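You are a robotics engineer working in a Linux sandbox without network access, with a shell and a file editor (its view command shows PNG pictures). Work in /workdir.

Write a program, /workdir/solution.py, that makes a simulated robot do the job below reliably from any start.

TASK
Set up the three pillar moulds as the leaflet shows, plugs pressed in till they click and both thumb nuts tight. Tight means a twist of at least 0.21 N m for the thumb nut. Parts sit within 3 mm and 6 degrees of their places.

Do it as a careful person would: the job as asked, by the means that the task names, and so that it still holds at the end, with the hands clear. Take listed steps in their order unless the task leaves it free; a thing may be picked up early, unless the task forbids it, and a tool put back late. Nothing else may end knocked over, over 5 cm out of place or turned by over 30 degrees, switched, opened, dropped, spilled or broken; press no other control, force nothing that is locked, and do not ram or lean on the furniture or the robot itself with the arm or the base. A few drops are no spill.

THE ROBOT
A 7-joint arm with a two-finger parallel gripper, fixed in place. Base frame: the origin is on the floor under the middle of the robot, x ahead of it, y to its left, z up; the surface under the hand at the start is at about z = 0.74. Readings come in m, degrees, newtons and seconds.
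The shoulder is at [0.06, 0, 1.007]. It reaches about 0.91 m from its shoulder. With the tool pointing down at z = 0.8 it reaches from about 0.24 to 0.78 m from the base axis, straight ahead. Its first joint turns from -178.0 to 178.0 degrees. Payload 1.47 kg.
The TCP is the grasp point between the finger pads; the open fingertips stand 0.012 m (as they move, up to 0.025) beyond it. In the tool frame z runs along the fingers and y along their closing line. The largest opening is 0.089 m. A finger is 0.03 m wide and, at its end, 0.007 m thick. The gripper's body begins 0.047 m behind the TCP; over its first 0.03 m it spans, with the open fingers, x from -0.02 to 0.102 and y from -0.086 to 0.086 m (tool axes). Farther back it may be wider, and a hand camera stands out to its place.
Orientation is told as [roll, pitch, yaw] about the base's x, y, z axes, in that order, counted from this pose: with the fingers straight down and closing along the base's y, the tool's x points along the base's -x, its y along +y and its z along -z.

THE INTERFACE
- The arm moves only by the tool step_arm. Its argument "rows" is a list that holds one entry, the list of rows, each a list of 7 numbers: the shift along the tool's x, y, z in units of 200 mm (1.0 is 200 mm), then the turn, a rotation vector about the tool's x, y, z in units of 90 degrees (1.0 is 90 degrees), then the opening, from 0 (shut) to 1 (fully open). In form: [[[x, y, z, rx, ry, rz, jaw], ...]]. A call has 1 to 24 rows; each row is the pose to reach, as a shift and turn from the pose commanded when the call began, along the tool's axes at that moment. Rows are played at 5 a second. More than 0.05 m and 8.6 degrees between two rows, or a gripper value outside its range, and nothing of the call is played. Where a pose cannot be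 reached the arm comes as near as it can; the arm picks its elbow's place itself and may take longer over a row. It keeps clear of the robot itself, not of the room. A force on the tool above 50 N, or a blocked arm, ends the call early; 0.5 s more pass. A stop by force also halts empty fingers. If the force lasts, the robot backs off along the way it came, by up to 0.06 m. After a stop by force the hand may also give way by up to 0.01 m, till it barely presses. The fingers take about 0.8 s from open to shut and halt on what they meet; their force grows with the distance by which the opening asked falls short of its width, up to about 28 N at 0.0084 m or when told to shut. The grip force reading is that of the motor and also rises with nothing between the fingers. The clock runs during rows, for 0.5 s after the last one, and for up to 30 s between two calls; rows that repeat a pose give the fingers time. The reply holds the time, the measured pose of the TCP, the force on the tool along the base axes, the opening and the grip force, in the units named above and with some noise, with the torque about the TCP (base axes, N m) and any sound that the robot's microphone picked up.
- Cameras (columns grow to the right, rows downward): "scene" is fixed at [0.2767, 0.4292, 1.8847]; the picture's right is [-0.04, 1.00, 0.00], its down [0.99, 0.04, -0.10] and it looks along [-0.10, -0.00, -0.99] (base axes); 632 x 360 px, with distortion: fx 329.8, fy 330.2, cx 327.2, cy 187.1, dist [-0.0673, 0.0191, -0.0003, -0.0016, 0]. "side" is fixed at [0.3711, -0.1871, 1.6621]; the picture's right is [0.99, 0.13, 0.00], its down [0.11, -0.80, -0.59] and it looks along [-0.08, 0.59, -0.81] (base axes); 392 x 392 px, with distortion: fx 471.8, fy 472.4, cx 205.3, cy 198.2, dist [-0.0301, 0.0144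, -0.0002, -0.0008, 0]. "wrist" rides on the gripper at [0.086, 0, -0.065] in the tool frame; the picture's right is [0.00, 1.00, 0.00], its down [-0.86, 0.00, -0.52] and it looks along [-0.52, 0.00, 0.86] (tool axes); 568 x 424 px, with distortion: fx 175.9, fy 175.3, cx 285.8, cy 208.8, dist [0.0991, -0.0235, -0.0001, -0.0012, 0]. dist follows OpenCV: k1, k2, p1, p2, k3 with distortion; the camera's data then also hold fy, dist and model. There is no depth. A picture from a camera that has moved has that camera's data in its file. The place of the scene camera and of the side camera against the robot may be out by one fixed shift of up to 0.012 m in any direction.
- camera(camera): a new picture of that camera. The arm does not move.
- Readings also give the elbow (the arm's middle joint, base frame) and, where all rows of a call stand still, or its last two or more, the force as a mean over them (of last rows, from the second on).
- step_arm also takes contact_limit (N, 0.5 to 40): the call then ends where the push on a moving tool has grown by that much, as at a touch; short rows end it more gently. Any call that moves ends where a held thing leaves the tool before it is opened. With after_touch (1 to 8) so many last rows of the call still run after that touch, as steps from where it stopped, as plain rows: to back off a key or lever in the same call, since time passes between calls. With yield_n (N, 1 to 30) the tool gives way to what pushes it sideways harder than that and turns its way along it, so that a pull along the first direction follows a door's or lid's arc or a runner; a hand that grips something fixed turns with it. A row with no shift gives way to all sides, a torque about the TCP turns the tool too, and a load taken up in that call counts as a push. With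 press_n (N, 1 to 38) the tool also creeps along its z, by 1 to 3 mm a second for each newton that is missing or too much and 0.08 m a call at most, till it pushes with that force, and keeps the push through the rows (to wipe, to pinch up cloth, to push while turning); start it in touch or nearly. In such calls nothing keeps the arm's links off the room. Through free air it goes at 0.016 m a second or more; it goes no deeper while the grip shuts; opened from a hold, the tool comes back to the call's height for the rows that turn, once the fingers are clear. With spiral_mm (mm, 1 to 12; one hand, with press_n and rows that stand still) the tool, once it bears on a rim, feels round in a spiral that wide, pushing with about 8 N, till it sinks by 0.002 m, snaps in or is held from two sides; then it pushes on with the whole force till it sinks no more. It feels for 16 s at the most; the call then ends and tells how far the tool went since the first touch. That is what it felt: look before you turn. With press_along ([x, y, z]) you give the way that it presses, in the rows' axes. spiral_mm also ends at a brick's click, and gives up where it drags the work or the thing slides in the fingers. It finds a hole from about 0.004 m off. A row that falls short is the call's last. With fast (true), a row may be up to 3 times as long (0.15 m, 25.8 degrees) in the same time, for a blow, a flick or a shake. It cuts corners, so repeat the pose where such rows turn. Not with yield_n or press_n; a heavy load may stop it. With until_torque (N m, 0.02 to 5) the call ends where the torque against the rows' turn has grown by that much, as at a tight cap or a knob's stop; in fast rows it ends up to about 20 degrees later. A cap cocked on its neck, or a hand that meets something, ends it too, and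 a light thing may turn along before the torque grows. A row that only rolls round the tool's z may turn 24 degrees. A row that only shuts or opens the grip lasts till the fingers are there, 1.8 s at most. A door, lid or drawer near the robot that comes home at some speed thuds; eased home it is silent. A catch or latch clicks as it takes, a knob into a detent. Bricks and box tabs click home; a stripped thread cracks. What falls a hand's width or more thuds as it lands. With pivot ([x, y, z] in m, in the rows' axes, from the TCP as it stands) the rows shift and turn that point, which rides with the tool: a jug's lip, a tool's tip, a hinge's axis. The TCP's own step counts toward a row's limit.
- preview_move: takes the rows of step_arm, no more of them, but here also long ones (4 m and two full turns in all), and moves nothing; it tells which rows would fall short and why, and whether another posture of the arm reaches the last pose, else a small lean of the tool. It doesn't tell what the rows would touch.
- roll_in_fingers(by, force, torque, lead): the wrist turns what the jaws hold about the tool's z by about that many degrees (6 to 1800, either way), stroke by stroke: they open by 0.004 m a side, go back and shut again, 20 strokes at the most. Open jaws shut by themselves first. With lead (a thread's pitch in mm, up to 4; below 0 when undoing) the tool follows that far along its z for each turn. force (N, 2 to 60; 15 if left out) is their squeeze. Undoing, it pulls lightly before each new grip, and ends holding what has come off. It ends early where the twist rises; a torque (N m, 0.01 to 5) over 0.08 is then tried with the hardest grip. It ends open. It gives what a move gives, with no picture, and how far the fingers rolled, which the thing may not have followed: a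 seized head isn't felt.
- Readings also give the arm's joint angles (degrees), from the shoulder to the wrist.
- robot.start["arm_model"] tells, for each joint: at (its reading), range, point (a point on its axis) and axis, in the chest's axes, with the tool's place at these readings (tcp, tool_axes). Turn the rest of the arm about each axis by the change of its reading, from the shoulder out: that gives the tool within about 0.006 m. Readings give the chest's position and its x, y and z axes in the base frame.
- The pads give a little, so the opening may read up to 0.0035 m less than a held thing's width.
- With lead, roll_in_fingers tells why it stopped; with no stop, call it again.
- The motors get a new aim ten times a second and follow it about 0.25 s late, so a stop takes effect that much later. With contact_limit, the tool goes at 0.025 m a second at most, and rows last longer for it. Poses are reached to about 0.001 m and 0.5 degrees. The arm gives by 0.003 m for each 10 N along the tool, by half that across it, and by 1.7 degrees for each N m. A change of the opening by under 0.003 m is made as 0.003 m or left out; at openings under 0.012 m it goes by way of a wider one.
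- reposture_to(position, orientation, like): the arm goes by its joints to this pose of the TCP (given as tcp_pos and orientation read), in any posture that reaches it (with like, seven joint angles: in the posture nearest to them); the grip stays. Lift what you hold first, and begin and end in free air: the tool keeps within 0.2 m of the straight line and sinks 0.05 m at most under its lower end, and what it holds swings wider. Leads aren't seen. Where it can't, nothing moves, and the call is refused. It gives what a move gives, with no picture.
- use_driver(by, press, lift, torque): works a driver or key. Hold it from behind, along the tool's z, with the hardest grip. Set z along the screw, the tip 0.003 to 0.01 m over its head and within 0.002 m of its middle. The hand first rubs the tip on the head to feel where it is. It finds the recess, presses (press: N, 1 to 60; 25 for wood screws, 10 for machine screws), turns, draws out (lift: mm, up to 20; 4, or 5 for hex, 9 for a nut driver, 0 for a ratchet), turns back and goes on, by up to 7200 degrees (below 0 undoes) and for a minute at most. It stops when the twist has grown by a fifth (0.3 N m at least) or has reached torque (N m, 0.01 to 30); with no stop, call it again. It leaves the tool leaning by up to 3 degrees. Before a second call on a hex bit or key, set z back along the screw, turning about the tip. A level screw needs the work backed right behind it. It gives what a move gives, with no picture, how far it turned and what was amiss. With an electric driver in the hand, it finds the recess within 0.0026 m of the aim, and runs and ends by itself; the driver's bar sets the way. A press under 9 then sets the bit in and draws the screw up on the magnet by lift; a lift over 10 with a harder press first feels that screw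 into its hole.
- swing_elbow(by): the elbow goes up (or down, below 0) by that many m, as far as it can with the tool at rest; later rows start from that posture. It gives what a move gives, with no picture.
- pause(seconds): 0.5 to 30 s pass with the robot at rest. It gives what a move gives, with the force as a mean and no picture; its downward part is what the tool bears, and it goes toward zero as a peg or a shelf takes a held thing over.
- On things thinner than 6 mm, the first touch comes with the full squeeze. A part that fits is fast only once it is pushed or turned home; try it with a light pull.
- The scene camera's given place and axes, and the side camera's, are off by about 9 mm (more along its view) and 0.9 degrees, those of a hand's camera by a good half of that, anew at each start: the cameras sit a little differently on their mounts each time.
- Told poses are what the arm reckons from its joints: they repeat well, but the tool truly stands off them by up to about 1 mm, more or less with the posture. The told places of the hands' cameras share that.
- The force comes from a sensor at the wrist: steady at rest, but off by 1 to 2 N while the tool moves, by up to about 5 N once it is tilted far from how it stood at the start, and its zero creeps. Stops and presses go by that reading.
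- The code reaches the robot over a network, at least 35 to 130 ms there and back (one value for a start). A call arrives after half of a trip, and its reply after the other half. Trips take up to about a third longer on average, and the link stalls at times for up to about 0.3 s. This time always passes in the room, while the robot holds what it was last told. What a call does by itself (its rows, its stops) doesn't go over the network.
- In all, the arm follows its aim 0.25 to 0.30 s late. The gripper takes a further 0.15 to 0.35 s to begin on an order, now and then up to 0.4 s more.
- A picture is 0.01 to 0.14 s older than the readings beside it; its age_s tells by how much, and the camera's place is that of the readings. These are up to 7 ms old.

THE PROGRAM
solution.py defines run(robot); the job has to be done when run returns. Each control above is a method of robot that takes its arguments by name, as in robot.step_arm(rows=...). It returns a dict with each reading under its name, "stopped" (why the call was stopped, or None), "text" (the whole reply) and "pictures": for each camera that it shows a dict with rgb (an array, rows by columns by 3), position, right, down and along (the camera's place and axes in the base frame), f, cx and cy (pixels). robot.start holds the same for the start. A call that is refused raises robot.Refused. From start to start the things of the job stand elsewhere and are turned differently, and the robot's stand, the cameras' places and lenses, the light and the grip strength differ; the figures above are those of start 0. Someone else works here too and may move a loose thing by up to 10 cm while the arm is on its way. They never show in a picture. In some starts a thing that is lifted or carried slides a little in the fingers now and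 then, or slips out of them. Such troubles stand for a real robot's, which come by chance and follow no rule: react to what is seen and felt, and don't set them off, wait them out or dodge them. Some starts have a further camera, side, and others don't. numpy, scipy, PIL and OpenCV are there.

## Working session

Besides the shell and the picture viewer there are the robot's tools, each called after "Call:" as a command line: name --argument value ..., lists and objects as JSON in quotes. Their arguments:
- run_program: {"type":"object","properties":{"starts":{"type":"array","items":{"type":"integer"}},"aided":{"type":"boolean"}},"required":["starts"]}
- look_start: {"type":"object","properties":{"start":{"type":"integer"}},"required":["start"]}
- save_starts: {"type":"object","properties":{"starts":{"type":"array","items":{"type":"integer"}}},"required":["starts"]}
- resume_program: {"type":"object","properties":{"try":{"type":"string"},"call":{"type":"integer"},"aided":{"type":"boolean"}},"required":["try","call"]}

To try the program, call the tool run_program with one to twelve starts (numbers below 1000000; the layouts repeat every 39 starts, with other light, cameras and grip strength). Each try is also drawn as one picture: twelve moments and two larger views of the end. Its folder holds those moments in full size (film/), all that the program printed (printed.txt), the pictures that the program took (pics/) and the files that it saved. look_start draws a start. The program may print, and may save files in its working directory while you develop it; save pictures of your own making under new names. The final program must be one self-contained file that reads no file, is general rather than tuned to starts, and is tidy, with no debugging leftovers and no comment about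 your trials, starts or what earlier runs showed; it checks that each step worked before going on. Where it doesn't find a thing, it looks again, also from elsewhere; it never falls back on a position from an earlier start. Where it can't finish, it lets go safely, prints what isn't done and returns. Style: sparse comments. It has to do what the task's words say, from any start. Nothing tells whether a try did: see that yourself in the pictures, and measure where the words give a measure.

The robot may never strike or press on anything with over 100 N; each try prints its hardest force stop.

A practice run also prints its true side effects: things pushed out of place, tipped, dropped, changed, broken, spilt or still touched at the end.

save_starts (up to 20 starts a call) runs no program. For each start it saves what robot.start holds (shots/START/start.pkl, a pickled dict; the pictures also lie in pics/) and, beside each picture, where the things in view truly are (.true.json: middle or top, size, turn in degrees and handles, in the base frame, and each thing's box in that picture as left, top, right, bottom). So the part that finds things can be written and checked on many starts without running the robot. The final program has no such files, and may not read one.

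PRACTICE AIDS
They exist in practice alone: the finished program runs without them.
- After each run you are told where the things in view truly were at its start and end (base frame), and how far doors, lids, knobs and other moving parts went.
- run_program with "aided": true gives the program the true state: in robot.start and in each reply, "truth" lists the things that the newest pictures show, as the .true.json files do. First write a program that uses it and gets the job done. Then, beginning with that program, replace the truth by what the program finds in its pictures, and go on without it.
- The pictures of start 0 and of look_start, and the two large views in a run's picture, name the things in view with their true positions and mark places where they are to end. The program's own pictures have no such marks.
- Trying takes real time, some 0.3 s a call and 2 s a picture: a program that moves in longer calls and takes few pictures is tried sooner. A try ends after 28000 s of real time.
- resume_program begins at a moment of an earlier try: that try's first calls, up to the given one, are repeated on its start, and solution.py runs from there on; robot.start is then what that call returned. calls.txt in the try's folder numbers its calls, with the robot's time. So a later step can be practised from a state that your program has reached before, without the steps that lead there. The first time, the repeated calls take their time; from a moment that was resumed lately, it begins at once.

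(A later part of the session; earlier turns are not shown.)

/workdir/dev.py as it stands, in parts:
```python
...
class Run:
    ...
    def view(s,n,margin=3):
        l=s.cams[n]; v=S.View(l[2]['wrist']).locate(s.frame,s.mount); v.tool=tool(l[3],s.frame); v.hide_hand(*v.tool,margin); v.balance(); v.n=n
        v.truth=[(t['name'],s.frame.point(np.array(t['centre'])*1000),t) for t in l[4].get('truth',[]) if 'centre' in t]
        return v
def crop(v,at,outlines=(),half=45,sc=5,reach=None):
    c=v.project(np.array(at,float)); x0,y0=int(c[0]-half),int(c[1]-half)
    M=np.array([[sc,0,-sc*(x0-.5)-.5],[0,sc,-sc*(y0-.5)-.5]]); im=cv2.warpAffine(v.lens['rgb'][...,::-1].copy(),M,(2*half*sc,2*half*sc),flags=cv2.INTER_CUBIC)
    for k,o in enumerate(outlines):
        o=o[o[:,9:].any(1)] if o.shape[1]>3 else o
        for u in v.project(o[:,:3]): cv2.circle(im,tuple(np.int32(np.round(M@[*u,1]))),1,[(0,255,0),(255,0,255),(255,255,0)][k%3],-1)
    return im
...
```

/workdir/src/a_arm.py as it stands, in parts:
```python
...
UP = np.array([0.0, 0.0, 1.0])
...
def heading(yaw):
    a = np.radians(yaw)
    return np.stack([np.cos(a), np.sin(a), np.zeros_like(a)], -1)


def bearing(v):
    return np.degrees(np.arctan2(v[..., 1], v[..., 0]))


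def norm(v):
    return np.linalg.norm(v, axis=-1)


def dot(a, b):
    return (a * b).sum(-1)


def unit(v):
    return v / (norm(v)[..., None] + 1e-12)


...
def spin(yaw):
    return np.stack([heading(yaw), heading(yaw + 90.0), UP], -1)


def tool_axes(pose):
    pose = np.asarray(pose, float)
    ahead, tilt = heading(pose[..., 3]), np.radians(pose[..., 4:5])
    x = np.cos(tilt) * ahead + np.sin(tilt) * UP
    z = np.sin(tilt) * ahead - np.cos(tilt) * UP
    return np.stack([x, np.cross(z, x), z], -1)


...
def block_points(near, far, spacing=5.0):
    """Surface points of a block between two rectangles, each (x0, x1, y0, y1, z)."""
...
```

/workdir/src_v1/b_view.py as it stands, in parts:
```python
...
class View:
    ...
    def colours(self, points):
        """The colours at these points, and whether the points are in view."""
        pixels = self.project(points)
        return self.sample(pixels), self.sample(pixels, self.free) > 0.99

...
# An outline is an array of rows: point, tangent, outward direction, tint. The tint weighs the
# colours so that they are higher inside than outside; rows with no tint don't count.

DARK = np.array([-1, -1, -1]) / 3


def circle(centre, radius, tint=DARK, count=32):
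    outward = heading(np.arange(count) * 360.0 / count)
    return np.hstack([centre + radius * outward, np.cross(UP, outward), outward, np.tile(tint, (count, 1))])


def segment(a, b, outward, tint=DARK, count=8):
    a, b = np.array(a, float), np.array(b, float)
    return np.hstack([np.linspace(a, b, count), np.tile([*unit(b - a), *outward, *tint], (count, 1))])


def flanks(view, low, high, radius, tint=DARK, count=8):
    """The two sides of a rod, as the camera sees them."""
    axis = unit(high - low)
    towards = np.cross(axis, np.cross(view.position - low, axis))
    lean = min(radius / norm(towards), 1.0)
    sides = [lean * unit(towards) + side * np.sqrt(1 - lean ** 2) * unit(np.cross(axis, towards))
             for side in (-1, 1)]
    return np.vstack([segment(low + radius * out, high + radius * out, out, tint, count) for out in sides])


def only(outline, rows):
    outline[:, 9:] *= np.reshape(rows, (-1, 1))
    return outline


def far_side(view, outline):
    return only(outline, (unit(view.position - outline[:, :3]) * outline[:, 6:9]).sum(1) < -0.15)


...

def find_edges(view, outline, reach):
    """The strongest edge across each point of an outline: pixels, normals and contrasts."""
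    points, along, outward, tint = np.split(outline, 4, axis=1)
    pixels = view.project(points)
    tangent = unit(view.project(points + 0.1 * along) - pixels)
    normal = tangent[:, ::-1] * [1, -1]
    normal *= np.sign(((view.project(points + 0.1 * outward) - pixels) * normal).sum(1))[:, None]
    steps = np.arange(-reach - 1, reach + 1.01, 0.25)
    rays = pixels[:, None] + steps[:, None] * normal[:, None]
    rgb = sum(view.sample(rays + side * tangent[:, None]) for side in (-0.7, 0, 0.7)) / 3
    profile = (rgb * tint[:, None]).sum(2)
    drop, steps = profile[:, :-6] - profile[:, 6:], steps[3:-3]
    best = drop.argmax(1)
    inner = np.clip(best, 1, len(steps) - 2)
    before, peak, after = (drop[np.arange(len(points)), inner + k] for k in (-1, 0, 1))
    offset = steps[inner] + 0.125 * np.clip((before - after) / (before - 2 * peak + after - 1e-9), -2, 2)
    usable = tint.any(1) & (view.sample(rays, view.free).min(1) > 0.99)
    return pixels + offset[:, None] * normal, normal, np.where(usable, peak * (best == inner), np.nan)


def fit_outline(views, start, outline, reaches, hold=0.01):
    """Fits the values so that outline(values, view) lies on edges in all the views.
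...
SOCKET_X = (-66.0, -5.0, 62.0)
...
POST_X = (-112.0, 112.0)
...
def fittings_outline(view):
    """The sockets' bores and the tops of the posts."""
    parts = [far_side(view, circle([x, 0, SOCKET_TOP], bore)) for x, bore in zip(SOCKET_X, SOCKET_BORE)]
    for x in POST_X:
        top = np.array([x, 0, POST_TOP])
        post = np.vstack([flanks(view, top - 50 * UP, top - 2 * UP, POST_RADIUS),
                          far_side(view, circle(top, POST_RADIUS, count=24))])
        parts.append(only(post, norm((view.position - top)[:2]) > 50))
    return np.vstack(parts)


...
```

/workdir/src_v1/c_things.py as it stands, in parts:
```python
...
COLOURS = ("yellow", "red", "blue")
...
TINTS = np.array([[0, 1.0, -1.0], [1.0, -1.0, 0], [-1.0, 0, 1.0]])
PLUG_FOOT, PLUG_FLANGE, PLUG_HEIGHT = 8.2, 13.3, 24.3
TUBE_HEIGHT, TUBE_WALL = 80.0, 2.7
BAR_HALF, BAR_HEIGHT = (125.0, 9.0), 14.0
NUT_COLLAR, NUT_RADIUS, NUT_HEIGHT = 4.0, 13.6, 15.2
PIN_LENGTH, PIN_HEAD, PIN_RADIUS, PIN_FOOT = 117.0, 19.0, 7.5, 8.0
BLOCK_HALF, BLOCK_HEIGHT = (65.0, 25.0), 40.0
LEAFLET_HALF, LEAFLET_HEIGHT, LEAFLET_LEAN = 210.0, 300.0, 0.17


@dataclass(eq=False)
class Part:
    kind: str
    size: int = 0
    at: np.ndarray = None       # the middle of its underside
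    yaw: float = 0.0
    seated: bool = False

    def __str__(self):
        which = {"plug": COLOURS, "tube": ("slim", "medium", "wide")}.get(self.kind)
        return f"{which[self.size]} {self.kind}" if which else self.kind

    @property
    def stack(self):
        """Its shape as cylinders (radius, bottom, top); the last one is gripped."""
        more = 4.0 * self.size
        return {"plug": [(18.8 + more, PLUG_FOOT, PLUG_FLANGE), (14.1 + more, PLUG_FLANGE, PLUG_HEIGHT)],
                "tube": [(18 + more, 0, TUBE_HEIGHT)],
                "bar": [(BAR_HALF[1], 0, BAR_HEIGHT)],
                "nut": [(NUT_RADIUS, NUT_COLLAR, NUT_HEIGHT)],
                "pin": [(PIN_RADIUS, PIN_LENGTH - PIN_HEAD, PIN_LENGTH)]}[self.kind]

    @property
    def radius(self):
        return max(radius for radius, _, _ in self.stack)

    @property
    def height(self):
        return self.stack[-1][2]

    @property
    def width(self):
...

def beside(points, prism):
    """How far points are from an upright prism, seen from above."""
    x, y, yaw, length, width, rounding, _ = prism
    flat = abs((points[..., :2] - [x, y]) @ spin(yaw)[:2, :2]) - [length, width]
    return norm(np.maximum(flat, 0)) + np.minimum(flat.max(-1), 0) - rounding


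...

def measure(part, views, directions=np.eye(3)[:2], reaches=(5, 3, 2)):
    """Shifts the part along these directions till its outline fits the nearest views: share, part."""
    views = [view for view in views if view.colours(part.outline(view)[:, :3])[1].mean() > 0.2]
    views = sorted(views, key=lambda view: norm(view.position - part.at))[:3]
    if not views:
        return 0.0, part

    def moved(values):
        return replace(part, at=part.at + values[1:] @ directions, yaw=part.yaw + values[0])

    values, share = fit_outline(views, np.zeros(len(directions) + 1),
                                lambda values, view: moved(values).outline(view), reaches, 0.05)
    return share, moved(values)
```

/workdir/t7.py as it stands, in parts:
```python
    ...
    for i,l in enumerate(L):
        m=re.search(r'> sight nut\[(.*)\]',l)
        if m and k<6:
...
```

```bash
cd /workdir; cat > solution.py <<'E'
import numpy as np
def run(robot):
    def show(t,r): print(t,round(r['time_s'],1),np.round(r['joint angles']).astype(int),r['elbow'],r['tcp_pos'],r['orientation'],r['stopped'],r['text'].split('\n')[0][:150] if t!='s' else '')
    show('s',robot.start)
    for _ in range(2):
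        try: show('up',robot.swing_elbow(by=0.2))
        except robot.Refused as e: print('refused',e)
E
grep -n 'p\[' runs/019_start18/calls.txt | head -0; sed -n 60,63p runs/019_start18/calls.txt | cut -c1-100
```

```text
60 103.4 s step_arm
61 103.5 s camera
62 107.1 s step_arm
63 108.7 s step_arm
```

Call:
resume_program --try "019_start18" --call 62 --aided true

```text
start 18: the program ran to its end; ended at 110 s after 2 calls; force stops 0; side effects: md plug2 is still touched; picture: runs/020_start18/film.png
truly, at the start (base frame, m): slim mould tube middle [0.028, 0.719, 0.78], turned -65.0 degrees; wick pin middle [0.499, 0.231, 0.806], turned 132.0 degrees; medium mould tube middle [0.187, 0.629, 0.78], turned -51.0 degrees; wick pin middle [0.526, 0.201, 0.806], turned 132.0 degrees; wide mould tube middle [0.054, 0.603, 0.78], turned 157.0 degrees; wick pin middle [0.553, 0.172, 0.806], turned 132.0 degrees; wick bar middle [0.579, 0.026, 0.747], turned -34.0 degrees; mould plug middle [0.182, 0.532, 0.752], turned 7.0 degrees; mould plug middle [0.113, 0.48, 0.752], turned 26.0 degrees; mould plug middle [0.211, 0.345, 0.752], turned -20.0 degrees; thumb nut middle [0.613, 0.101, 0.747], turned -18.0 degrees; thumb nut middle [0.449, 0.167, 0.747], turned 123.0 degrees; mould leaflet middle [0.423, 0.452, 0.89], turned -45.0 degrees; pin block middle [0.526, 0.203, 0.76], turned -48.0 degrees
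truly, at the end (base frame, m): slim mould tube middle [0.028, 0.72, 0.78], turned -65.0 degrees; wick pin middle [0.499, 0.231, 0.806], turned 132.0 degrees; medium mould tube middle [0.188, 0.63, 0.78], turned -51.0 degrees; wick pin middle [0.526, 0.201, 0.806], turned 132.0 degrees; wide mould tube middle [0.054, 0.603, 0.78], turned 157.0 degrees; wick pin middle [0.553, 0.172, 0.806], turned 132.0 degrees; wick bar middle [0.579, 0.026, 0.747], turned -34.0 degrees; mould plug middle [0.041, 0.675, 0.752], turned 4.0 degrees; mould plug middle [0.112, 0.612, 0.752], turned -151.0 degrees; mould plug middle [0.133, 0.45, 0.771], turned -10.0 degrees; thumb nut middle [0.613, 0.101, 0.747], turned -18.0 degrees; thumb nut middle [0.449, 0.167, 0.747], turned 123.0 degrees; mould leaflet middle [0.423, 0.452, 0.89], turned -45.0 degrees
s 107.1 [134  23 -53 130  29  39 -15] [-0.0091, 0.1321, 1.2649] [0.1327, 0.4496, 0.7961] [0.1, 0.0, -105.2] None 
up 108.6 [ 91  14 -10 132   4  35   3] [0.0681, 0.1191, 1.2799] [0.1329, 0.4495, 0.7971] [0.1, 0.1, -105.2] None time_s: 108.6
up 109.6 [ 91  14 -10 132   4  35   3] [0.0669, 0.12, 1.2788] [0.133, 0.4493, 0.7967] [0.1, 0.0, -105.2] None time_s: 109.6
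```

```bash
cd /workdir; python3 - <<'E'
p='src/b_view.py'; s=open(p).read()
s=s.replace('''# colours so that they are higher inside than outside; rows with no tint don't count.

DARK = np.array([-1, -1, -1]) / 3
''','''# colours so that they are higher inside than outside; rows with no tint don't count, and
# shiny ones take an edge of either kind.

DARK = np.array([-1, -1, -1]) / 3
SHINY = -DARK
''')
s=s.replace('''def flanks(view, low, high, radius, tint=DARK, count=8):
    """The two sides of a rod, as the camera sees them."""
    axis = unit(high - low)
    towards = np.cross(axis, np.cross(view.position - low, axis))
    lean = min(radius / norm(towards), 1.0)
    sides = [lean * unit(towards) + side * np.sqrt(1 - lean ** 2) * unit(np.cross(axis, towards))
             for side in (-1, 1)]
    return np.vstack([segment(low + radius * out, high + radius * out, out, tint, count) for out in sides])
''','''def flanks(eye, low, high, radius, tint=DARK):
    """The two sides of an upright rod, as seen from eye."""
    aside = np.degrees(np.arccos(min(radius / norm((eye - low)[:2]), 1.0)))
    return np.vstack([segment(low + radius * out, high + radius * out, out, tint, int(norm(high - low) / 5) + 2)
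                      for out in heading(bearing(eye - low) + np.array([-aside, aside]))])
''')
i=s.index('def far_side'); j=s.index('def find_edges')
s=s[:i]+'''def far_side(eye, outline):
    return only(outline, dot(unit(eye - outline[:, :3]), outline[:, 6:9]) < -0.15)


def silhouette(eye, stack, tints):
    """The outer edge of a stack of cylinders round the z axis, each (radius, bottom, top)."""
    parts = []
    for (radius, low, high), tint in zip(stack, tints):
        parts += [circle(z * UP, radius, tint) for z in (low, high) if radius > 3]
        parts.append(flanks(eye, (low + 2) * UP, (high - 2) * UP, radius, tint))
    outline = np.vstack(parts)
    rays = outline[:, :3] + 0.3 * outline[:, 6:9] - eye
    for radius, *ends in stack:
        a, b = ((eye + rays * (z - eye[2]) / (rays[:, 2:] + 1e-9))[:, :2] for z in ends)
        nearest = np.clip(dot(a, a - b) / (norm(a - b) ** 2 + 1e-9), 0, 1)
        only(outline, norm(a + nearest[:, None] * (b - a)) > radius)
    return outline


'''+s[j:]
s=s.replace('''    best = drop.argmax(1)
''','''    drop = np.where((tint > 0).all(1)[:, None], abs(drop), drop)
    best = drop.argmax(1)
''')
s=s.replace("far_side(view, circle(","far_side(view.position, circle(").replace("flanks(view, top","flanks(view.position, top")
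open(p,'w').write(s)

p='src/c_things.py'; s=open(p).read()
i=s.index('PLUG_FOOT, PLUG_FLANGE'); j=s.index('def beside(')
s=s[:i]+'''PLUG_FOOT, PLUG_FLANGE, PLUG_HEIGHT = 8.2, 13.3, 24.3
TUBE_HEIGHT, TUBE_WALL = 80.0, 2.7
BAR_HALF, BAR_HEIGHT = (125.0, 9.0), 14.0
NUT_COLLAR, NUT_RADIUS, NUT_HEIGHT = 4.0, 13.6, 15.2
PIN_LENGTH, PIN_HEAD, PIN_RADIUS, PIN_FOOT = 117.0, 19.0, 7.5, 8.0
BLOCK_HALF, BLOCK_HEIGHT = (65.0, 25.0), 40.0
LEAFLET_HALF, LEAFLET_HEIGHT, LEAFLET_LEAN = 210.0, 300.0, 0.17
RESTS = {"plug": (0, 53, 113, 180), "tube": (0, 90), "bar": (0,), "nut": (0, 90, 180), "pin": (86.5,)}


@dataclass(eq=False)
class Part:
    kind: str
    size: int = 0
    at: np.ndarray = None       # the middle of its foot
    yaw: float = 0.0
    lean: float = 0.0           # how far it is tipped over, with its foot towards yaw
    seated: bool = False

    def __str__(self):
        which = {"plug": COLOURS, "tube": ("slim", "medium", "wide")}.get(self.kind)
        return f"{which[self.size]} {self.kind}" if which else self.kind

    @property
    def stack(self):
        """Its shape as cylinders (radius, bottom, top), from the foot up."""
        more = 4.0 * self.size
        return {"plug": [(FOOT + more, 0, PLUG_FOOT), (18.8 + more, PLUG_FOOT, PLUG_FLANGE),
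                         (14.1 + more, PLUG_FLANGE, PLUG_HEIGHT)],
                "tube": [(18 + more, 0, TUBE_HEIGHT)],
                "bar": [(BAR_HALF[1], 0, BAR_HEIGHT)],
                "nut": [(COLLAR, 0, NUT_COLLAR), (NUT_RADIUS, NUT_COLLAR, NUT_HEIGHT)],
                "pin": [(SHAFT, 0, PIN_LENGTH - PIN_HEAD), (PIN_RADIUS, PIN_LENGTH - PIN_HEAD, PIN_LENGTH)]}[self.kind]

    @property
    def radius(self):
        return max(self.stack)[0]

    @property
    def height(self):
        return self.stack[-1][2]

    @property
    def width(self):
        """How wide it is in the fingers."""
        return 2 * (self.radius if self.lean else self.stack[-1][0])

    @property
    def axes(self):
        return tool_axes([0, 0, 0, self.yaw, self.lean]) * [1, -1, -1]

    @property
    def waist(self):
        """The middle of its widest piece."""
        return self.at + np.mean(max(self.stack)[1:]) * self.axes[:, 2]

    @property
    def points(self):
        if self.kind == "bar":
            ends = (-BAR_HALF[0], BAR_HALF[0], -BAR_HALF[1], BAR_HALF[1])
            return self.at + block_points((*ends, 0), (*ends, BAR_HEIGHT), 8) @ self.axes.T
        rings = [radius * heading(np.arange(0, 360, 30.0)) + z * UP
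                 for radius, low, high in self.stack for z in np.linspace(low, high, int((high - low) / 25) + 2)]
        return self.at + np.vstack(rings) @ self.axes.T

    @functools.cached_property
    def prism(self):
        """The room it takes: x, y, yaw, half length, half width, rounding, top."""
        if self.kind != "bar" and not self.lean:
            return (*self.at[:2], 0, 0, 0, self.radius, self.at[2] + self.height)
        points = self.points @ spin(self.yaw)
        low, high = points.min(0), points.max(0)
        return (*(spin(self.yaw) @ (low + high) / 2)[:2], self.yaw, *(high - low)[:2] / 2, 0, high[2])

    @property
    def top(self):
        return self.prism[6]

    def resting(self, place, yaw, lean):
        """The part lying on the table with its waist over that place."""
        part = replace(self, at=np.zeros(3), yaw=yaw, lean=lean)
        return replace(part, at=np.array([*(place - part.waist)[:2], -part.points[:, 2].min()]))

    def outline(self, view):
        axes = self.axes
        eye, top = (view.position - self.at) @ axes, self.height * UP
        ends = [z * UP for z, seen in ((0, eye[2] < -20), (self.height, eye[2] > self.height + 20)) if seen]
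        if self.kind == "bar":
            lines = ([circle(top + [x, 0, 0], 8.7, tint, 16) for x, tint in zip(SOCKET_X, TINTS)]
                     + [circle(top + [x, 0, 0], 4.6, DARK, 16) for x in POST_X])
        elif self.kind == "tube":
            lines = [circle(end, self.radius - TUBE_WALL, count=48) for end in ends]
            if self.lean:
                lines.append(silhouette(eye, self.stack, [SHINY]))
            else:
                lines.append(only(silhouette(eye, self.stack, [DARK])[32:64], UNION))
        elif self.kind == "pin":
            lines = [silhouette(eye, self.stack, [SHINY * bool(self.lean), DARK])]
        elif self.kind == "nut":
            lines = [silhouette(eye, self.stack, [TINTS[0]] * 2)] + [circle(end, 3.9, count=24) for end in ends]
        else:
            lines = [silhouette(eye, self.stack, [TINTS[self.size]] * 3)]
        outline = np.vstack(lines)
        outline[:, :9] = (outline[:, :9].reshape(-1, 3) @ axes.T).reshape(-1, 9)
        outline[:, :3] += self.at
        return outline


FOOT, COLLAR, SHAFT, UNION = 12.7, 7.5, 1.3, 1


'''+s[j:]
i=s.index('def measure(')
s=s[:i]+'''def measure(part, views, directions=np.eye(3)[:2], reaches=(5, 3, 2), tipping=False):
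    """Turns the part and shifts it along these directions till its outline fits the nearest views: share, part."""
    views = [view for view in views if view.colours(part.points)[1].mean() > 0.2]
    views = sorted(views, key=lambda view: norm(view.position - part.at))[:3]
    if not views:
        return 0.0, part

    def moved(values):
        turned = replace(part, yaw=part.yaw + values[0], lean=part.lean + tipping * values[1])
        return replace(turned, at=part.at + part.waist - turned.waist + values[2:] @ directions)

    values, share = fit_outline(views, np.zeros(len(directions) + 2),
                                lambda values, view: moved(values).outline(view), reaches, 0.05)
    return share, moved(values)
'''
open(p,'w').write(s)
E
cat > t10.py <<'E'
from dev import *
def cases():
    for name in ('019_start14','019_start18'):
        R=Run(name)
        for blk in open(f'runs/{name}/trace.txt').read().split('CLOSE')[1:]:
            head=blk.split('\n')[0]; c=np.array(re.search(r'\[(.*?)\]',head)[1].split(),float); V=[R.view(int(n)) for n in re.findall(r'#(\d+) cam',blk)]
            if c[2]<0: continue
            t=min([t for v in V for t in v.truth],key=lambda t:S.norm(t[1]-c)); kind=t[0].split()[-1]; w=t[2]['size'][0]*1000
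            yield R,V,kind,int(round((w-{'plug':38,'tube':36}.get(kind,w))/8)),t[1],t[2]['tilt']
if __name__=='__main__':
  ims=[]
  for R,V,kind,size,c,tilt in cases():
    p=S.Part(kind,size); out=[]; t=time.time(); best=(0,None)
    for lean in S.RESTS[kind]:
        fits=[]
        for yaw in (range(0,360,15 if kind=='pin' else 30) if lean%180 else [0]):
            q=p.resting(c,yaw,lean)
            if kind=='pin': q=p.resting(c-49*S.heading(yaw),yaw,lean)
            fits.append(S.measure(q,V,reaches=(8,5,3,2)))
        sh,q=max(fits,key=lambda f:f[0]); sh2,q2=S.measure(q,V,np.eye(3),(5,3,2),True)
        out.append('%d: %.2f free %.2f (lean %.0f dz %.1f e%.1f)'%(lean,sh,sh2,q2.lean,q2.points[:,2].min(),S.norm(q2.at+q2.axes[:,2]*q2.height/2-c)))
        if sh2>best[0]: best=(sh2,q2)
    print(kind,size,tilt,len(V),'|'.join(out),'%.0fs'%(time.time()-t)); v=V[len(V)//2]
    ims.append(cv2.resize(crop(v,c,[best[1].outline(v)],half=60 if kind in('pin','tube') else 30,sc=2 if kind in('pin','tube') else 4),(240,240)))
  while len(ims)%5: ims.append(ims[0]*0)
  cv2.imwrite('o.png',np.vstack([np.hstack(ims[i:i+5]) for i in range(0,len(ims),5)]))
E
python3 t10.py
```

```text
pin 0 100 3 86: 0.60 free 0.67 (lean 99 dz 0.2 e1.4) 1sTraceback (most recent call last):
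  File "/workdir/t10.py", line 20, in <module>
    sh,q=max(fits,key=lambda f:f[0]); sh2,q2=S.measure(q,V,np.eye(3),(5,3,2),True)
                                             ~~~~~~~~~^^^^^^^^^^^^^^^^^^^^^^^^^^^^
  File "/workdir/sol.py", line 837, in measure
    values, share = fit_outline(views, np.zeros(len(directions) + 2),
                    ~~~~~~~~~~~^^^^^^^^^^^^^^^^^^^^^^^^^^^^^^^^^^^^^^
                                lambda values, view: moved(values).outline(view), reaches, 0.05)
                                ^^^^^^^^^^^^^^^^^^^^^^^^^^^^^^^^^^^^^^^^^^^^^^^^^^^^^^^^^^^^^^^^
  File "/workdir/sol.py", line 441, in fit_outline
    slope = np.stack([(misfit(values + step) - error) / 0.02 for step in 0.02 * np.eye(len(values))], 1)
                       ~~~~~~^^^^^^^^^^^^^^^
  File "/workdir/sol.py", line 437, in misfit
    ((view.project(outline(trial, view)[:, :3]) - pixels) * normal).sum(1)[contrast > 0.025]
      ~~~~~~~~~~~~~~~~~~~~~~~~~~~~~~~~~~~~~~~~~~^~~~~~~~
ValueError: operands could not be broadcast together with shapes (146,2) (80,2) 
```

View /workdir/o.png

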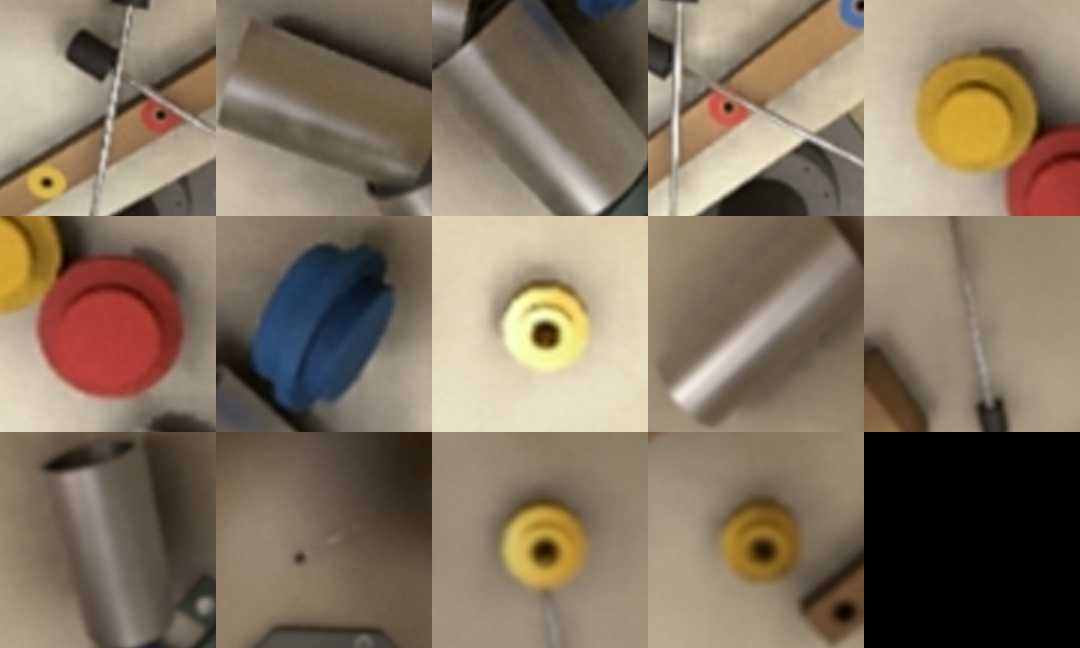

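```bash
cd /workdir; python3 - <<'E'
p='src/c_things.py'; s=open(p).read()
s=s.replace('''        ends = [z * UP for z, seen in ((0, eye[2] < -20), (self.height, eye[2] > self.height + 20)) if seen]
''','''
        def bores(radius, count):
            return [only(circle(z * UP, radius, count=count), facing > 20)
                    for z, facing in ((0, -eye[2]), (self.height, eye[2] - self.height))]

''')
s=s.replace("[circle(end, self.radius - TUBE_WALL, count=48) for end in ends]","bores(self.radius - TUBE_WALL, 48)")
s=s.replace("[circle(end, 3.9, count=24) for end in ends]","bores(3.9, 24)")
s=s.replace('''    @functools.cached_property
    def prism(self):''','''    @property
    def prism(self):''')
s=s.replace('''        if self.kind != "bar" and not self.lean:
            return (*self.at[:2], 0, 0, 0, self.radius, self.at[2] + self.height)
''','''        if not self.lean:
            extent = (*BAR_HALF, 0) if self.kind == "bar" else (0, 0, self.radius)
            return (*self.at[:2], self.yaw, *extent, self.at[2] + self.height)
''')
open(p,'w').write(s)
E
python3 t10.py
```

```text
pin 0 100 3 86: 0.60 free 0.67 (lean 99 dz 0.2 e1.4) 1sTraceback (most recent call last):
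  File "/workdir/t10.py", line 20, in <module>
    sh,q=max(fits,key=lambda f:f[0]); sh2,q2=S.measure(q,V,np.eye(3),(5,3,2),True)
                                             ~~~~~~~~~^^^^^^^^^^^^^^^^^^^^^^^^^^^^
  File "/workdir/sol.py", line 842, in measure
    values, share = fit_outline(views, np.zeros(len(directions) + 2),
                    ~~~~~~~~~~~^^^^^^^^^^^^^^^^^^^^^^^^^^^^^^^^^^^^^^
                                lambda values, view: moved(values).outline(view), reaches, 0.05)
                                ^^^^^^^^^^^^^^^^^^^^^^^^^^^^^^^^^^^^^^^^^^^^^^^^^^^^^^^^^^^^^^^^
  File "/workdir/sol.py", line 441, in fit_outline
    slope = np.stack([(misfit(values + step) - error) / 0.02 for step in 0.02 * np.eye(len(values))], 1)
                       ~~~~~~^^^^^^^^^^^^^^^
  File "/workdir/sol.py", line 437, in misfit
    ((view.project(outline(trial, view)[:, :3]) - pixels) * normal).sum(1)[contrast > 0.025]
      ~~~~~~~~~~~~~~~~~~~~~~~~~~~~~~~~~~~~~~~~~~^~~~~~~~
ValueError: operands could not be broadcast together with shapes (194,2) (128,2) 
```

View /workdir/o.png

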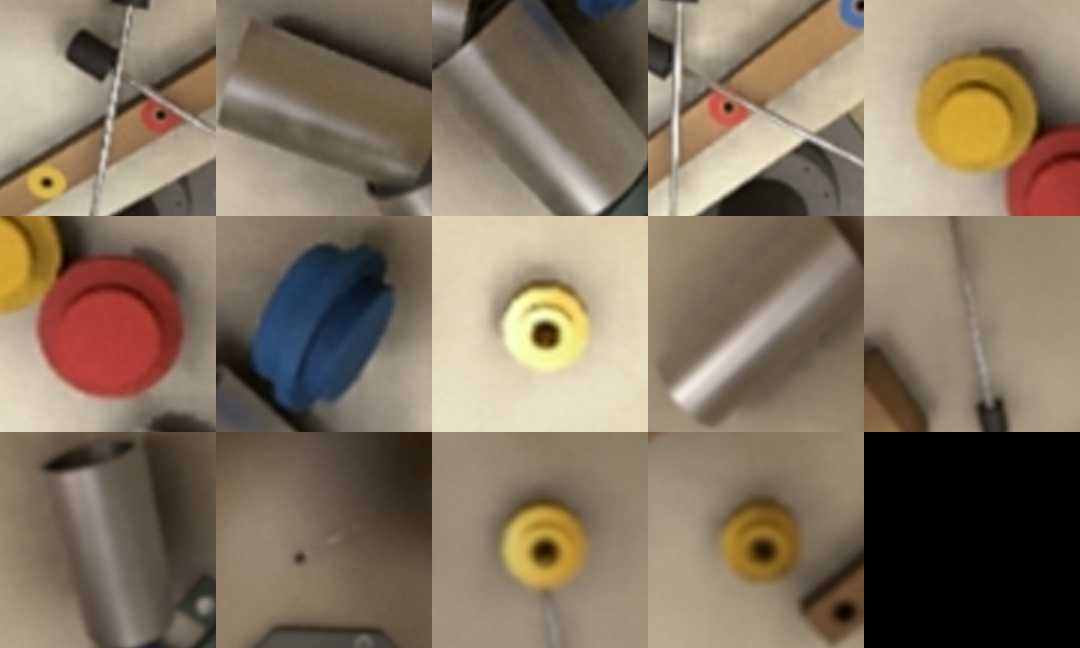

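```bash
cd /workdir; python3 - <<'E'
p='src/c_things.py'; s=open(p).read()
i=s.index("            lines = bores(self.radius - TUBE_WALL, 48)"); j=s.index('        elif self.kind == "nut":\n            lines')
s=s[:i]+'''            outside = silhouette(eye, self.stack, [SHINY if tipped else DARK])
            lines = bores(self.radius - TUBE_WALL, 48) + [only(outside, tipped | (outside[:, 2] == self.height) * UNION)]
        elif self.kind == "pin":
            lines = [silhouette(eye, self.stack, [SHINY * tipped, DARK])]
'''+s[j:]
s=s.replace('''        axes = self.axes
        eye, top''','''        axes, tipped = self.axes, abs(self.lean) > 20
        eye, top''')
open(p,'w').write(s)
E
rm o.png; python3 t10.py
```

```text
pin 0 100 3 86: 0.60 free 0.67 (lean 99 dz 0.2 e1.4) 1s
tube 1 90 3 0: 0.14 free 0.14 (lean 13 dz -4.6 e19.8)|90: 0.73 free 0.77 (lean 92 dz -0.0 e1.6) 1s
tube 2 90 3 0: 0.13 free 0.15 (lean 4 dz 0.4 e18.9)|90: 0.84 free 0.84 (lean 91 dz -0.9 e0.9) 1s
pin 0 103 3 86: 0.62 free 0.64 (lean 89 dz 0.8 e13.2) 1s
plug 0 180 3 0: 0.88 free 1.00 (lean 0 dz 4.2 e4.4)|53: 0.81 free 0.98 (lean 40 dz -2.8 e2.8)|113: 0.72 free 0.94 (lean 134 dz -2.6 e4.1)|180: 1.00 free 1.00 (lean 180 dz 1.6 e1.9) 3s
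plug 1 180 3 0: 0.84 free 1.00 (lean -1 dz 3.8 e4.2)|53: 0.63 free 0.89 (lean 27 dz -3.4 e3.1)|113: 0.58 free 0.71 (lean 136 dz -5.0 e4.6)|180: 1.00 free 1.00 (lean 177 dz 1.0 e2.1) 3s
plug 2 114 3 0: 0.34 free 0.37 (lean 12 dz -4.5 e15.6)|53: 0.43 free 0.61 (lean 68 dz -0.9 e0.7)|113: 0.81 free 0.84 (lean 112 dz 0.1 e0.7)|180: 0.34 free 0.39 (lean 188 dz -2.7 e14.8) 3s
nut 0 180 3 0: 0.81 free 0.84 (lean -3 dz -1.1 e0.2)|90: 0.43 free 0.48 (lean 89 dz -8.4 e4.5)|180: 0.83 free 0.85 (lean 178 dz 0.2 e1.4) 1s
tube 0 90 3 0: 0.10 free 0.18 (lean -23 dz -4.8 e28.8)|90: 0.76 free 0.76 (lean 90 dz 0.7 e0.9) 1s
pin 0 87 3 86: 0.65 free 0.66 (lean 89 dz 0.5 e2.8) 1s
tube 1 90 3 0: 0.15 free 0.19 (lean -4 dz 5.7 e25.5)|90: 0.81 free 0.79 (lean 89 dz -0.2 e1.1) 1s
nut 0 180 3 0: 0.94 free 0.89 (lean -4 dz 0.5 e1.6)|90: 0.48 free 0.53 (lean 90 dz -4.1 e4.7)|180: 0.88 free 0.91 (lean 180 dz 1.0 e1.8) 1s
nut 0 180 3 0: 0.88 free 0.88 (lean -5 dz -0.6 e0.7)|90: 0.45 free 0.64 (lean 112 dz -5.8 e4.2)|180: 0.84 free 0.86 (lean 181 dz -0.2 e1.1) 1s
```

View /workdir/o.png

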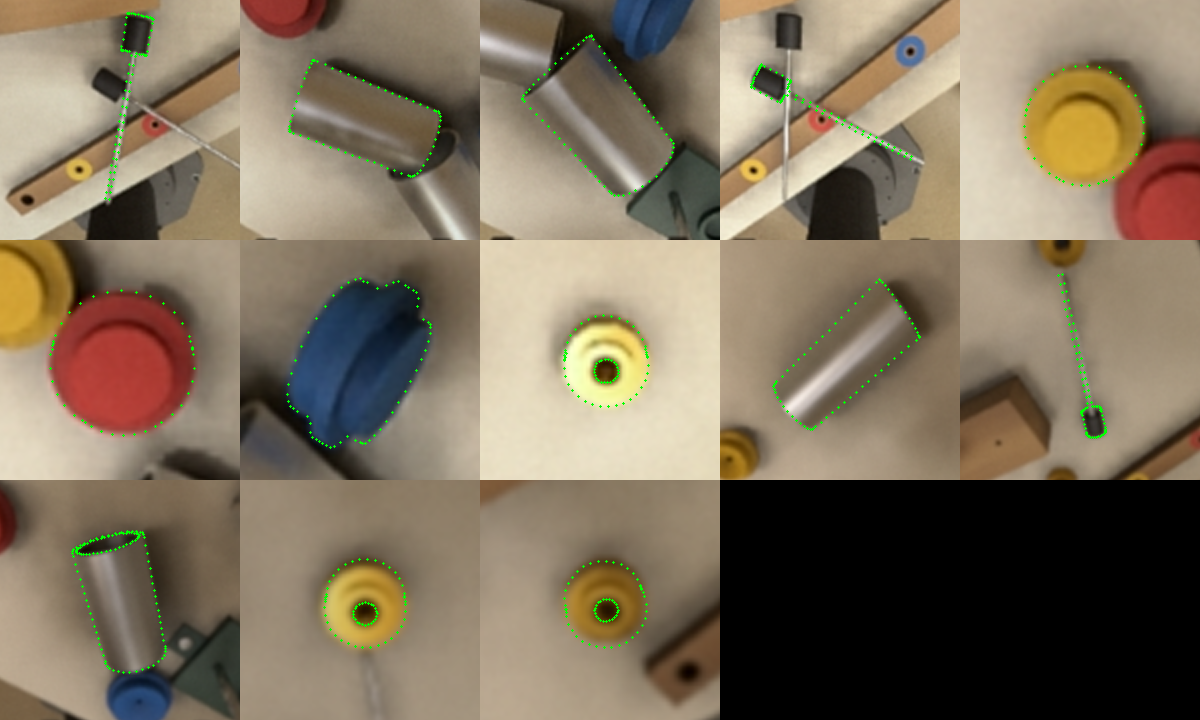

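```bash
cd /workdir; cat > t11.py <<'E'
from t10 import *
import collections
def cue(p,v):
    r=np.arange(0,11.1,0.5); top=p.at+(p.height-(2 if p.kind=='nut' else 0))*S.UP
    rgb,seen=v.colours(top+r[:,None,None]*S.heading(np.arange(0,360,10.)))
    g=np.log(rgb.mean(-1)+0.1)
    if p.kind=='plug': return np.median(g[16:])-np.percentile(g[:8],25)
    d=np.maximum.accumulate(g[10:],0)-g[10:]; e=np.maximum.accumulate(g[:9:-1],0)[::-1]-g[10:]
    return np.percentile(np.minimum(d,e).max(0),75)
D=collections.defaultdict(list); ims=[]
for R,V,kind,size,c,tilt in cases():
    if tilt==180:
        p=S.Part(kind,size,c*[1,1,0]); p=S.measure(p,V)[1]; print(kind,[round(float(cue(p,v)),3) for v in V])
for name in sorted(os.listdir('runs')):
    if name[:3] not in('017','018'): continue
    R=Run(name); L=open(f'runs/{name}/trace.txt').read().split('\n'); k=0
    for i,l in enumerate(L):
        m=re.search(r'> sight (?:(\w+) )?(nut|plug)\[(.*)\]',l)
        if m and 'TROUBLE' not in L[i+4]:
            at=np.array(re.search(r'\[(.*)\]',L[i+3])[1].split(),float); n=int(re.search(r'#(\d+)',L[i+1])[1]); v=R.view(n)
            p=S.Part(m[2],S.COLOURS.index(m[1]) if m[1] else 0,at[:3]); c=cue(p,v); D[m[2],v.position[2]>180].append(c)
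            ims.append((m[2],c,crop(v,p.at+[0,0,15],half=20,sc=4)))
for k,v in D.items(): print(k,len(v),np.round(np.percentile(v,[0,2,10,50,90,98,100]),3))
a=sorted([i for i in ims if i[0]=='plug'],key=lambda i:i[1]); b=sorted([i for i in ims if i[0]=='nut'],key=lambda i:-i[1])
cv2.imwrite('o.png',np.vstack([np.hstack([i[2] for i in a[:4]+a[-2:]]),np.hstack([i[2] for i in b[:4]+b[-2:]])]))
E
python3 t11.py
```

```text
plug [0.001, -0.006, 0.002]
plug [-0.005, 0.008, 0.001]
nut [0.074, 0.095, 0.088]
nut [0.039, 0.011, 0.037]
nut [0.016, 0.02, 0.028]
('plug', np.True_) 74 [0.04 0.07 0.17 0.29 0.36 0.45 0.65]
('plug', np.False_) 72 [-0.14 -0.07  0.03  0.23  0.39  0.44  0.47]
('nut', np.True_) 64 [0.   0.   0.   0.   0.01 0.02 0.03]
('nut', np.False_) 39 [0.   0.   0.   0.01 0.02 0.06 0.08]
```

View /workdir/o.png

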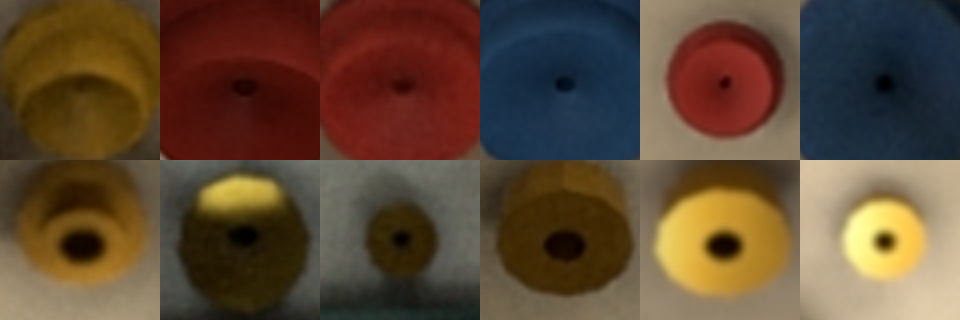

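```bash
cd /workdir; python3 - <<'E'
p='src/c_things.py'; s=open(p).read()
s=s.replace('''            lines = [silhouette(eye, self.stack, [TINTS[self.size]] * 3)]
''','''            hole = circle(FUNNEL[1] * UP, FUNNEL[0], count=20)
            lines = [silhouette(eye, self.stack, [TINTS[self.size]] * 3), only(hole, unit(eye)[2] > 0.6)]
''')
s=s.replace("FOOT, COLLAR, SHAFT, UNION = 12.7, 7.5, 1.3, 1","FOOT, COLLAR, SHAFT, UNION, FUNNEL = 12.7, 7.5, 1.3, 1, (2.2, 18.5)")
s=s.replace('"pin": (86.5,)}','"pin": (78, 86.5, 95, 104)}')
open(p,'w').write(s)
E
cat > t11.py <<'E'
from t10 import *
import collections
C=[]
for name in sorted(os.listdir('runs')):
    if name[:3] not in('017','018'): continue
    R=Run(name); L=open(f'runs/{name}/trace.txt').read().split('\n'); k=0
    for i,l in enumerate(L):
        m=re.search(r'> sight (?:(\w+) )?(nut|plug|tube)\[(.*)\]',l)
        if m and ('TROUBLE' not in L[i+4] or m[2]=='tube'):
            at=np.array(re.search(r'\[(.*)\]',L[i+2])[1].split(),float); n=int(re.search(r'#(\d+)',L[i+1])[1]); v=R.view(n)
            p=S.Part(m[2],{'yellow':0,'red':1,'blue':2,'slim':0,'medium':1,'wide':2,None:0}[m[1]],at[:3])
            if v.position[2]<p.height+135: C.append((name,p,v))
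P=[c for c in C if c[1].kind=='plug'][::3]
for f in ((2.2,17),(2.2,18.5),(2.2,20),(1.8,18.5),(2.6,18.5)):
    S.FUNNEL=f; print(f,np.mean([S.measure(p,[v])[0] for _,p,v in P]).round(3),end=' ')
S.FUNNEL=(2.2,18.5); print()
for kind in('plug','nut'):
    A=np.array([(S.measure(p,[v])[0],S.measure(p.resting(p.at,0,180),[v])[0]) for _,p,v in C if p.kind==kind]); d=A[:,0]-A[:,1]
    print(kind,len(A),'up',np.percentile(A[:,0],[0,5,50]),'diff',np.sort(d)[:8],np.median(d),[c[0] for c in C if c[1].kind==kind][d.argmin()])
for u in (0,1):
    S.UNION=u; E=[]
    for _,p,v in C:
        if p.kind=='tube':
            t=[t for t in v.truth if S.norm((t[1]-p.at)[:2])<5]
            if t: sh,q=S.measure(p,[v]); E.append((sh,S.norm((q.at-t[0][1])[:2])))
    E=np.array(E); print('union',u,len(E),'share',np.percentile(E[:,0],[0,10,50]),'err',np.percentile(E[:,1],[50,90,100]))
E
python3 t11.py
```

```text
(2.2, 17) 0.903 (2.2, 18.5) 0.76 (2.2, 20) 0.694 (1.8, 18.5) 0.77 (2.6, 18.5) 0.767 
plug 68 up [0.18 0.68 0.8 ] diff [-0.3  -0.26 -0.25 -0.22 -0.19 -0.16 -0.15 -0.14] -0.02137445887445888 018_start4
nut 36 up [0.73 0.94 0.98] diff [-0.21  0.23  0.24  0.25  0.25  0.26  0.26  0.26] 0.2727272727272727 017_start11
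union 0 67 share [0.35 0.45 1.  ] err [0.81 1.67 3.08]
union 1 67 share [0.37 0.53 0.71] err [0.79 1.39 2.41]
```

```bash
cd /workdir; sed -i 's/for f in ((2.2,17).*/for f in ((2.2,14),(2.2,15),(2.2,16),(2.2,17),(1.8,16),(2.6,16)):/; s/^S.FUNNEL=(2.2,18.5)/S.FUNNEL=(2.2,16)/' t11.py; python3 t11.py | head -2; sed -i 's/(2.2, 18.5)/(2.2, 16.0)/' src/c_things.py; python3 t10.py | grep -E 'plug|pin' | cut -c1-220
```

```text
(2.2, 14) 0.93 (2.2, 15) 0.94 (2.2, 16) 0.935 (2.2, 17) 0.903 (1.8, 16) 0.94 (2.6, 16) 0.914 
plug 68 up [0.58 0.79 0.98] diff [-0.19 -0.09 -0.08 -0.07 -0.07 -0.07 -0.06 -0.04] 0.13607188884709698 017_start1
pin 0 100 3 78: 0.41 free 0.54 (lean 94 dz 5.7 e0.8)|86: 0.60 free 0.67 (lean 99 dz 0.2 e1.4)|95: 0.70 free 0.63 (lean 99 dz 0.3 e1.4)|104: 0.57 free 0.69 (lean 99 dz -0.2 e0.6) 6s
pin 0 103 3 78: 0.43 free 0.62 (lean 93 dz 0.7 e9.3)|86: 0.62 free 0.64 (lean 89 dz 0.8 e13.2)|95: 0.61 free 0.67 (lean 103 dz -0.6 e0.4)|104: 0.67 free 0.66 (lean 105 dz -0.8 e1.7) 6s
plug 0 180 3 0: 0.60 free 0.69 (lean 0 dz 4.1 e4.3)|53: 0.64 free 0.68 (lean 40 dz -2.7 e2.9)|113: 0.72 free 0.94 (lean 134 dz -2.6 e4.1)|180: 1.00 free 1.00 (lean 180 dz 1.6 e1.9) 3s
plug 1 180 3 0: 0.58 free 0.69 (lean -1 dz 3.8 e4.2)|53: 0.53 free 0.62 (lean 26 dz -3.2 e3.1)|113: 0.58 free 0.71 (lean 136 dz -5.0 e4.6)|180: 1.00 free 1.00 (lean 177 dz 1.0 e2.1) 3s
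plug 2 114 3 0: 0.24 free 0.29 (lean 16 dz -5.8 e15.9)|53: 0.40 free 0.56 (lean 68 dz -0.9 e0.8)|113: 0.81 free 0.84 (lean 112 dz 0.1 e0.7)|180: 0.34 free 0.39 (lean 188 dz -2.7 e14.8) 3s
pin 0 87 3 78: 0.43 free 0.65 (lean 89 dz 0.5 e2.9)|86: 0.65 free 0.66 (lean 89 dz 0.5 e2.8)|95: 0.62 free 0.66 (lean 89 dz 0.5 e2.9)|104: 0.54 free 0.65 (lean 90 dz 0.8 e3.8) 5s
```

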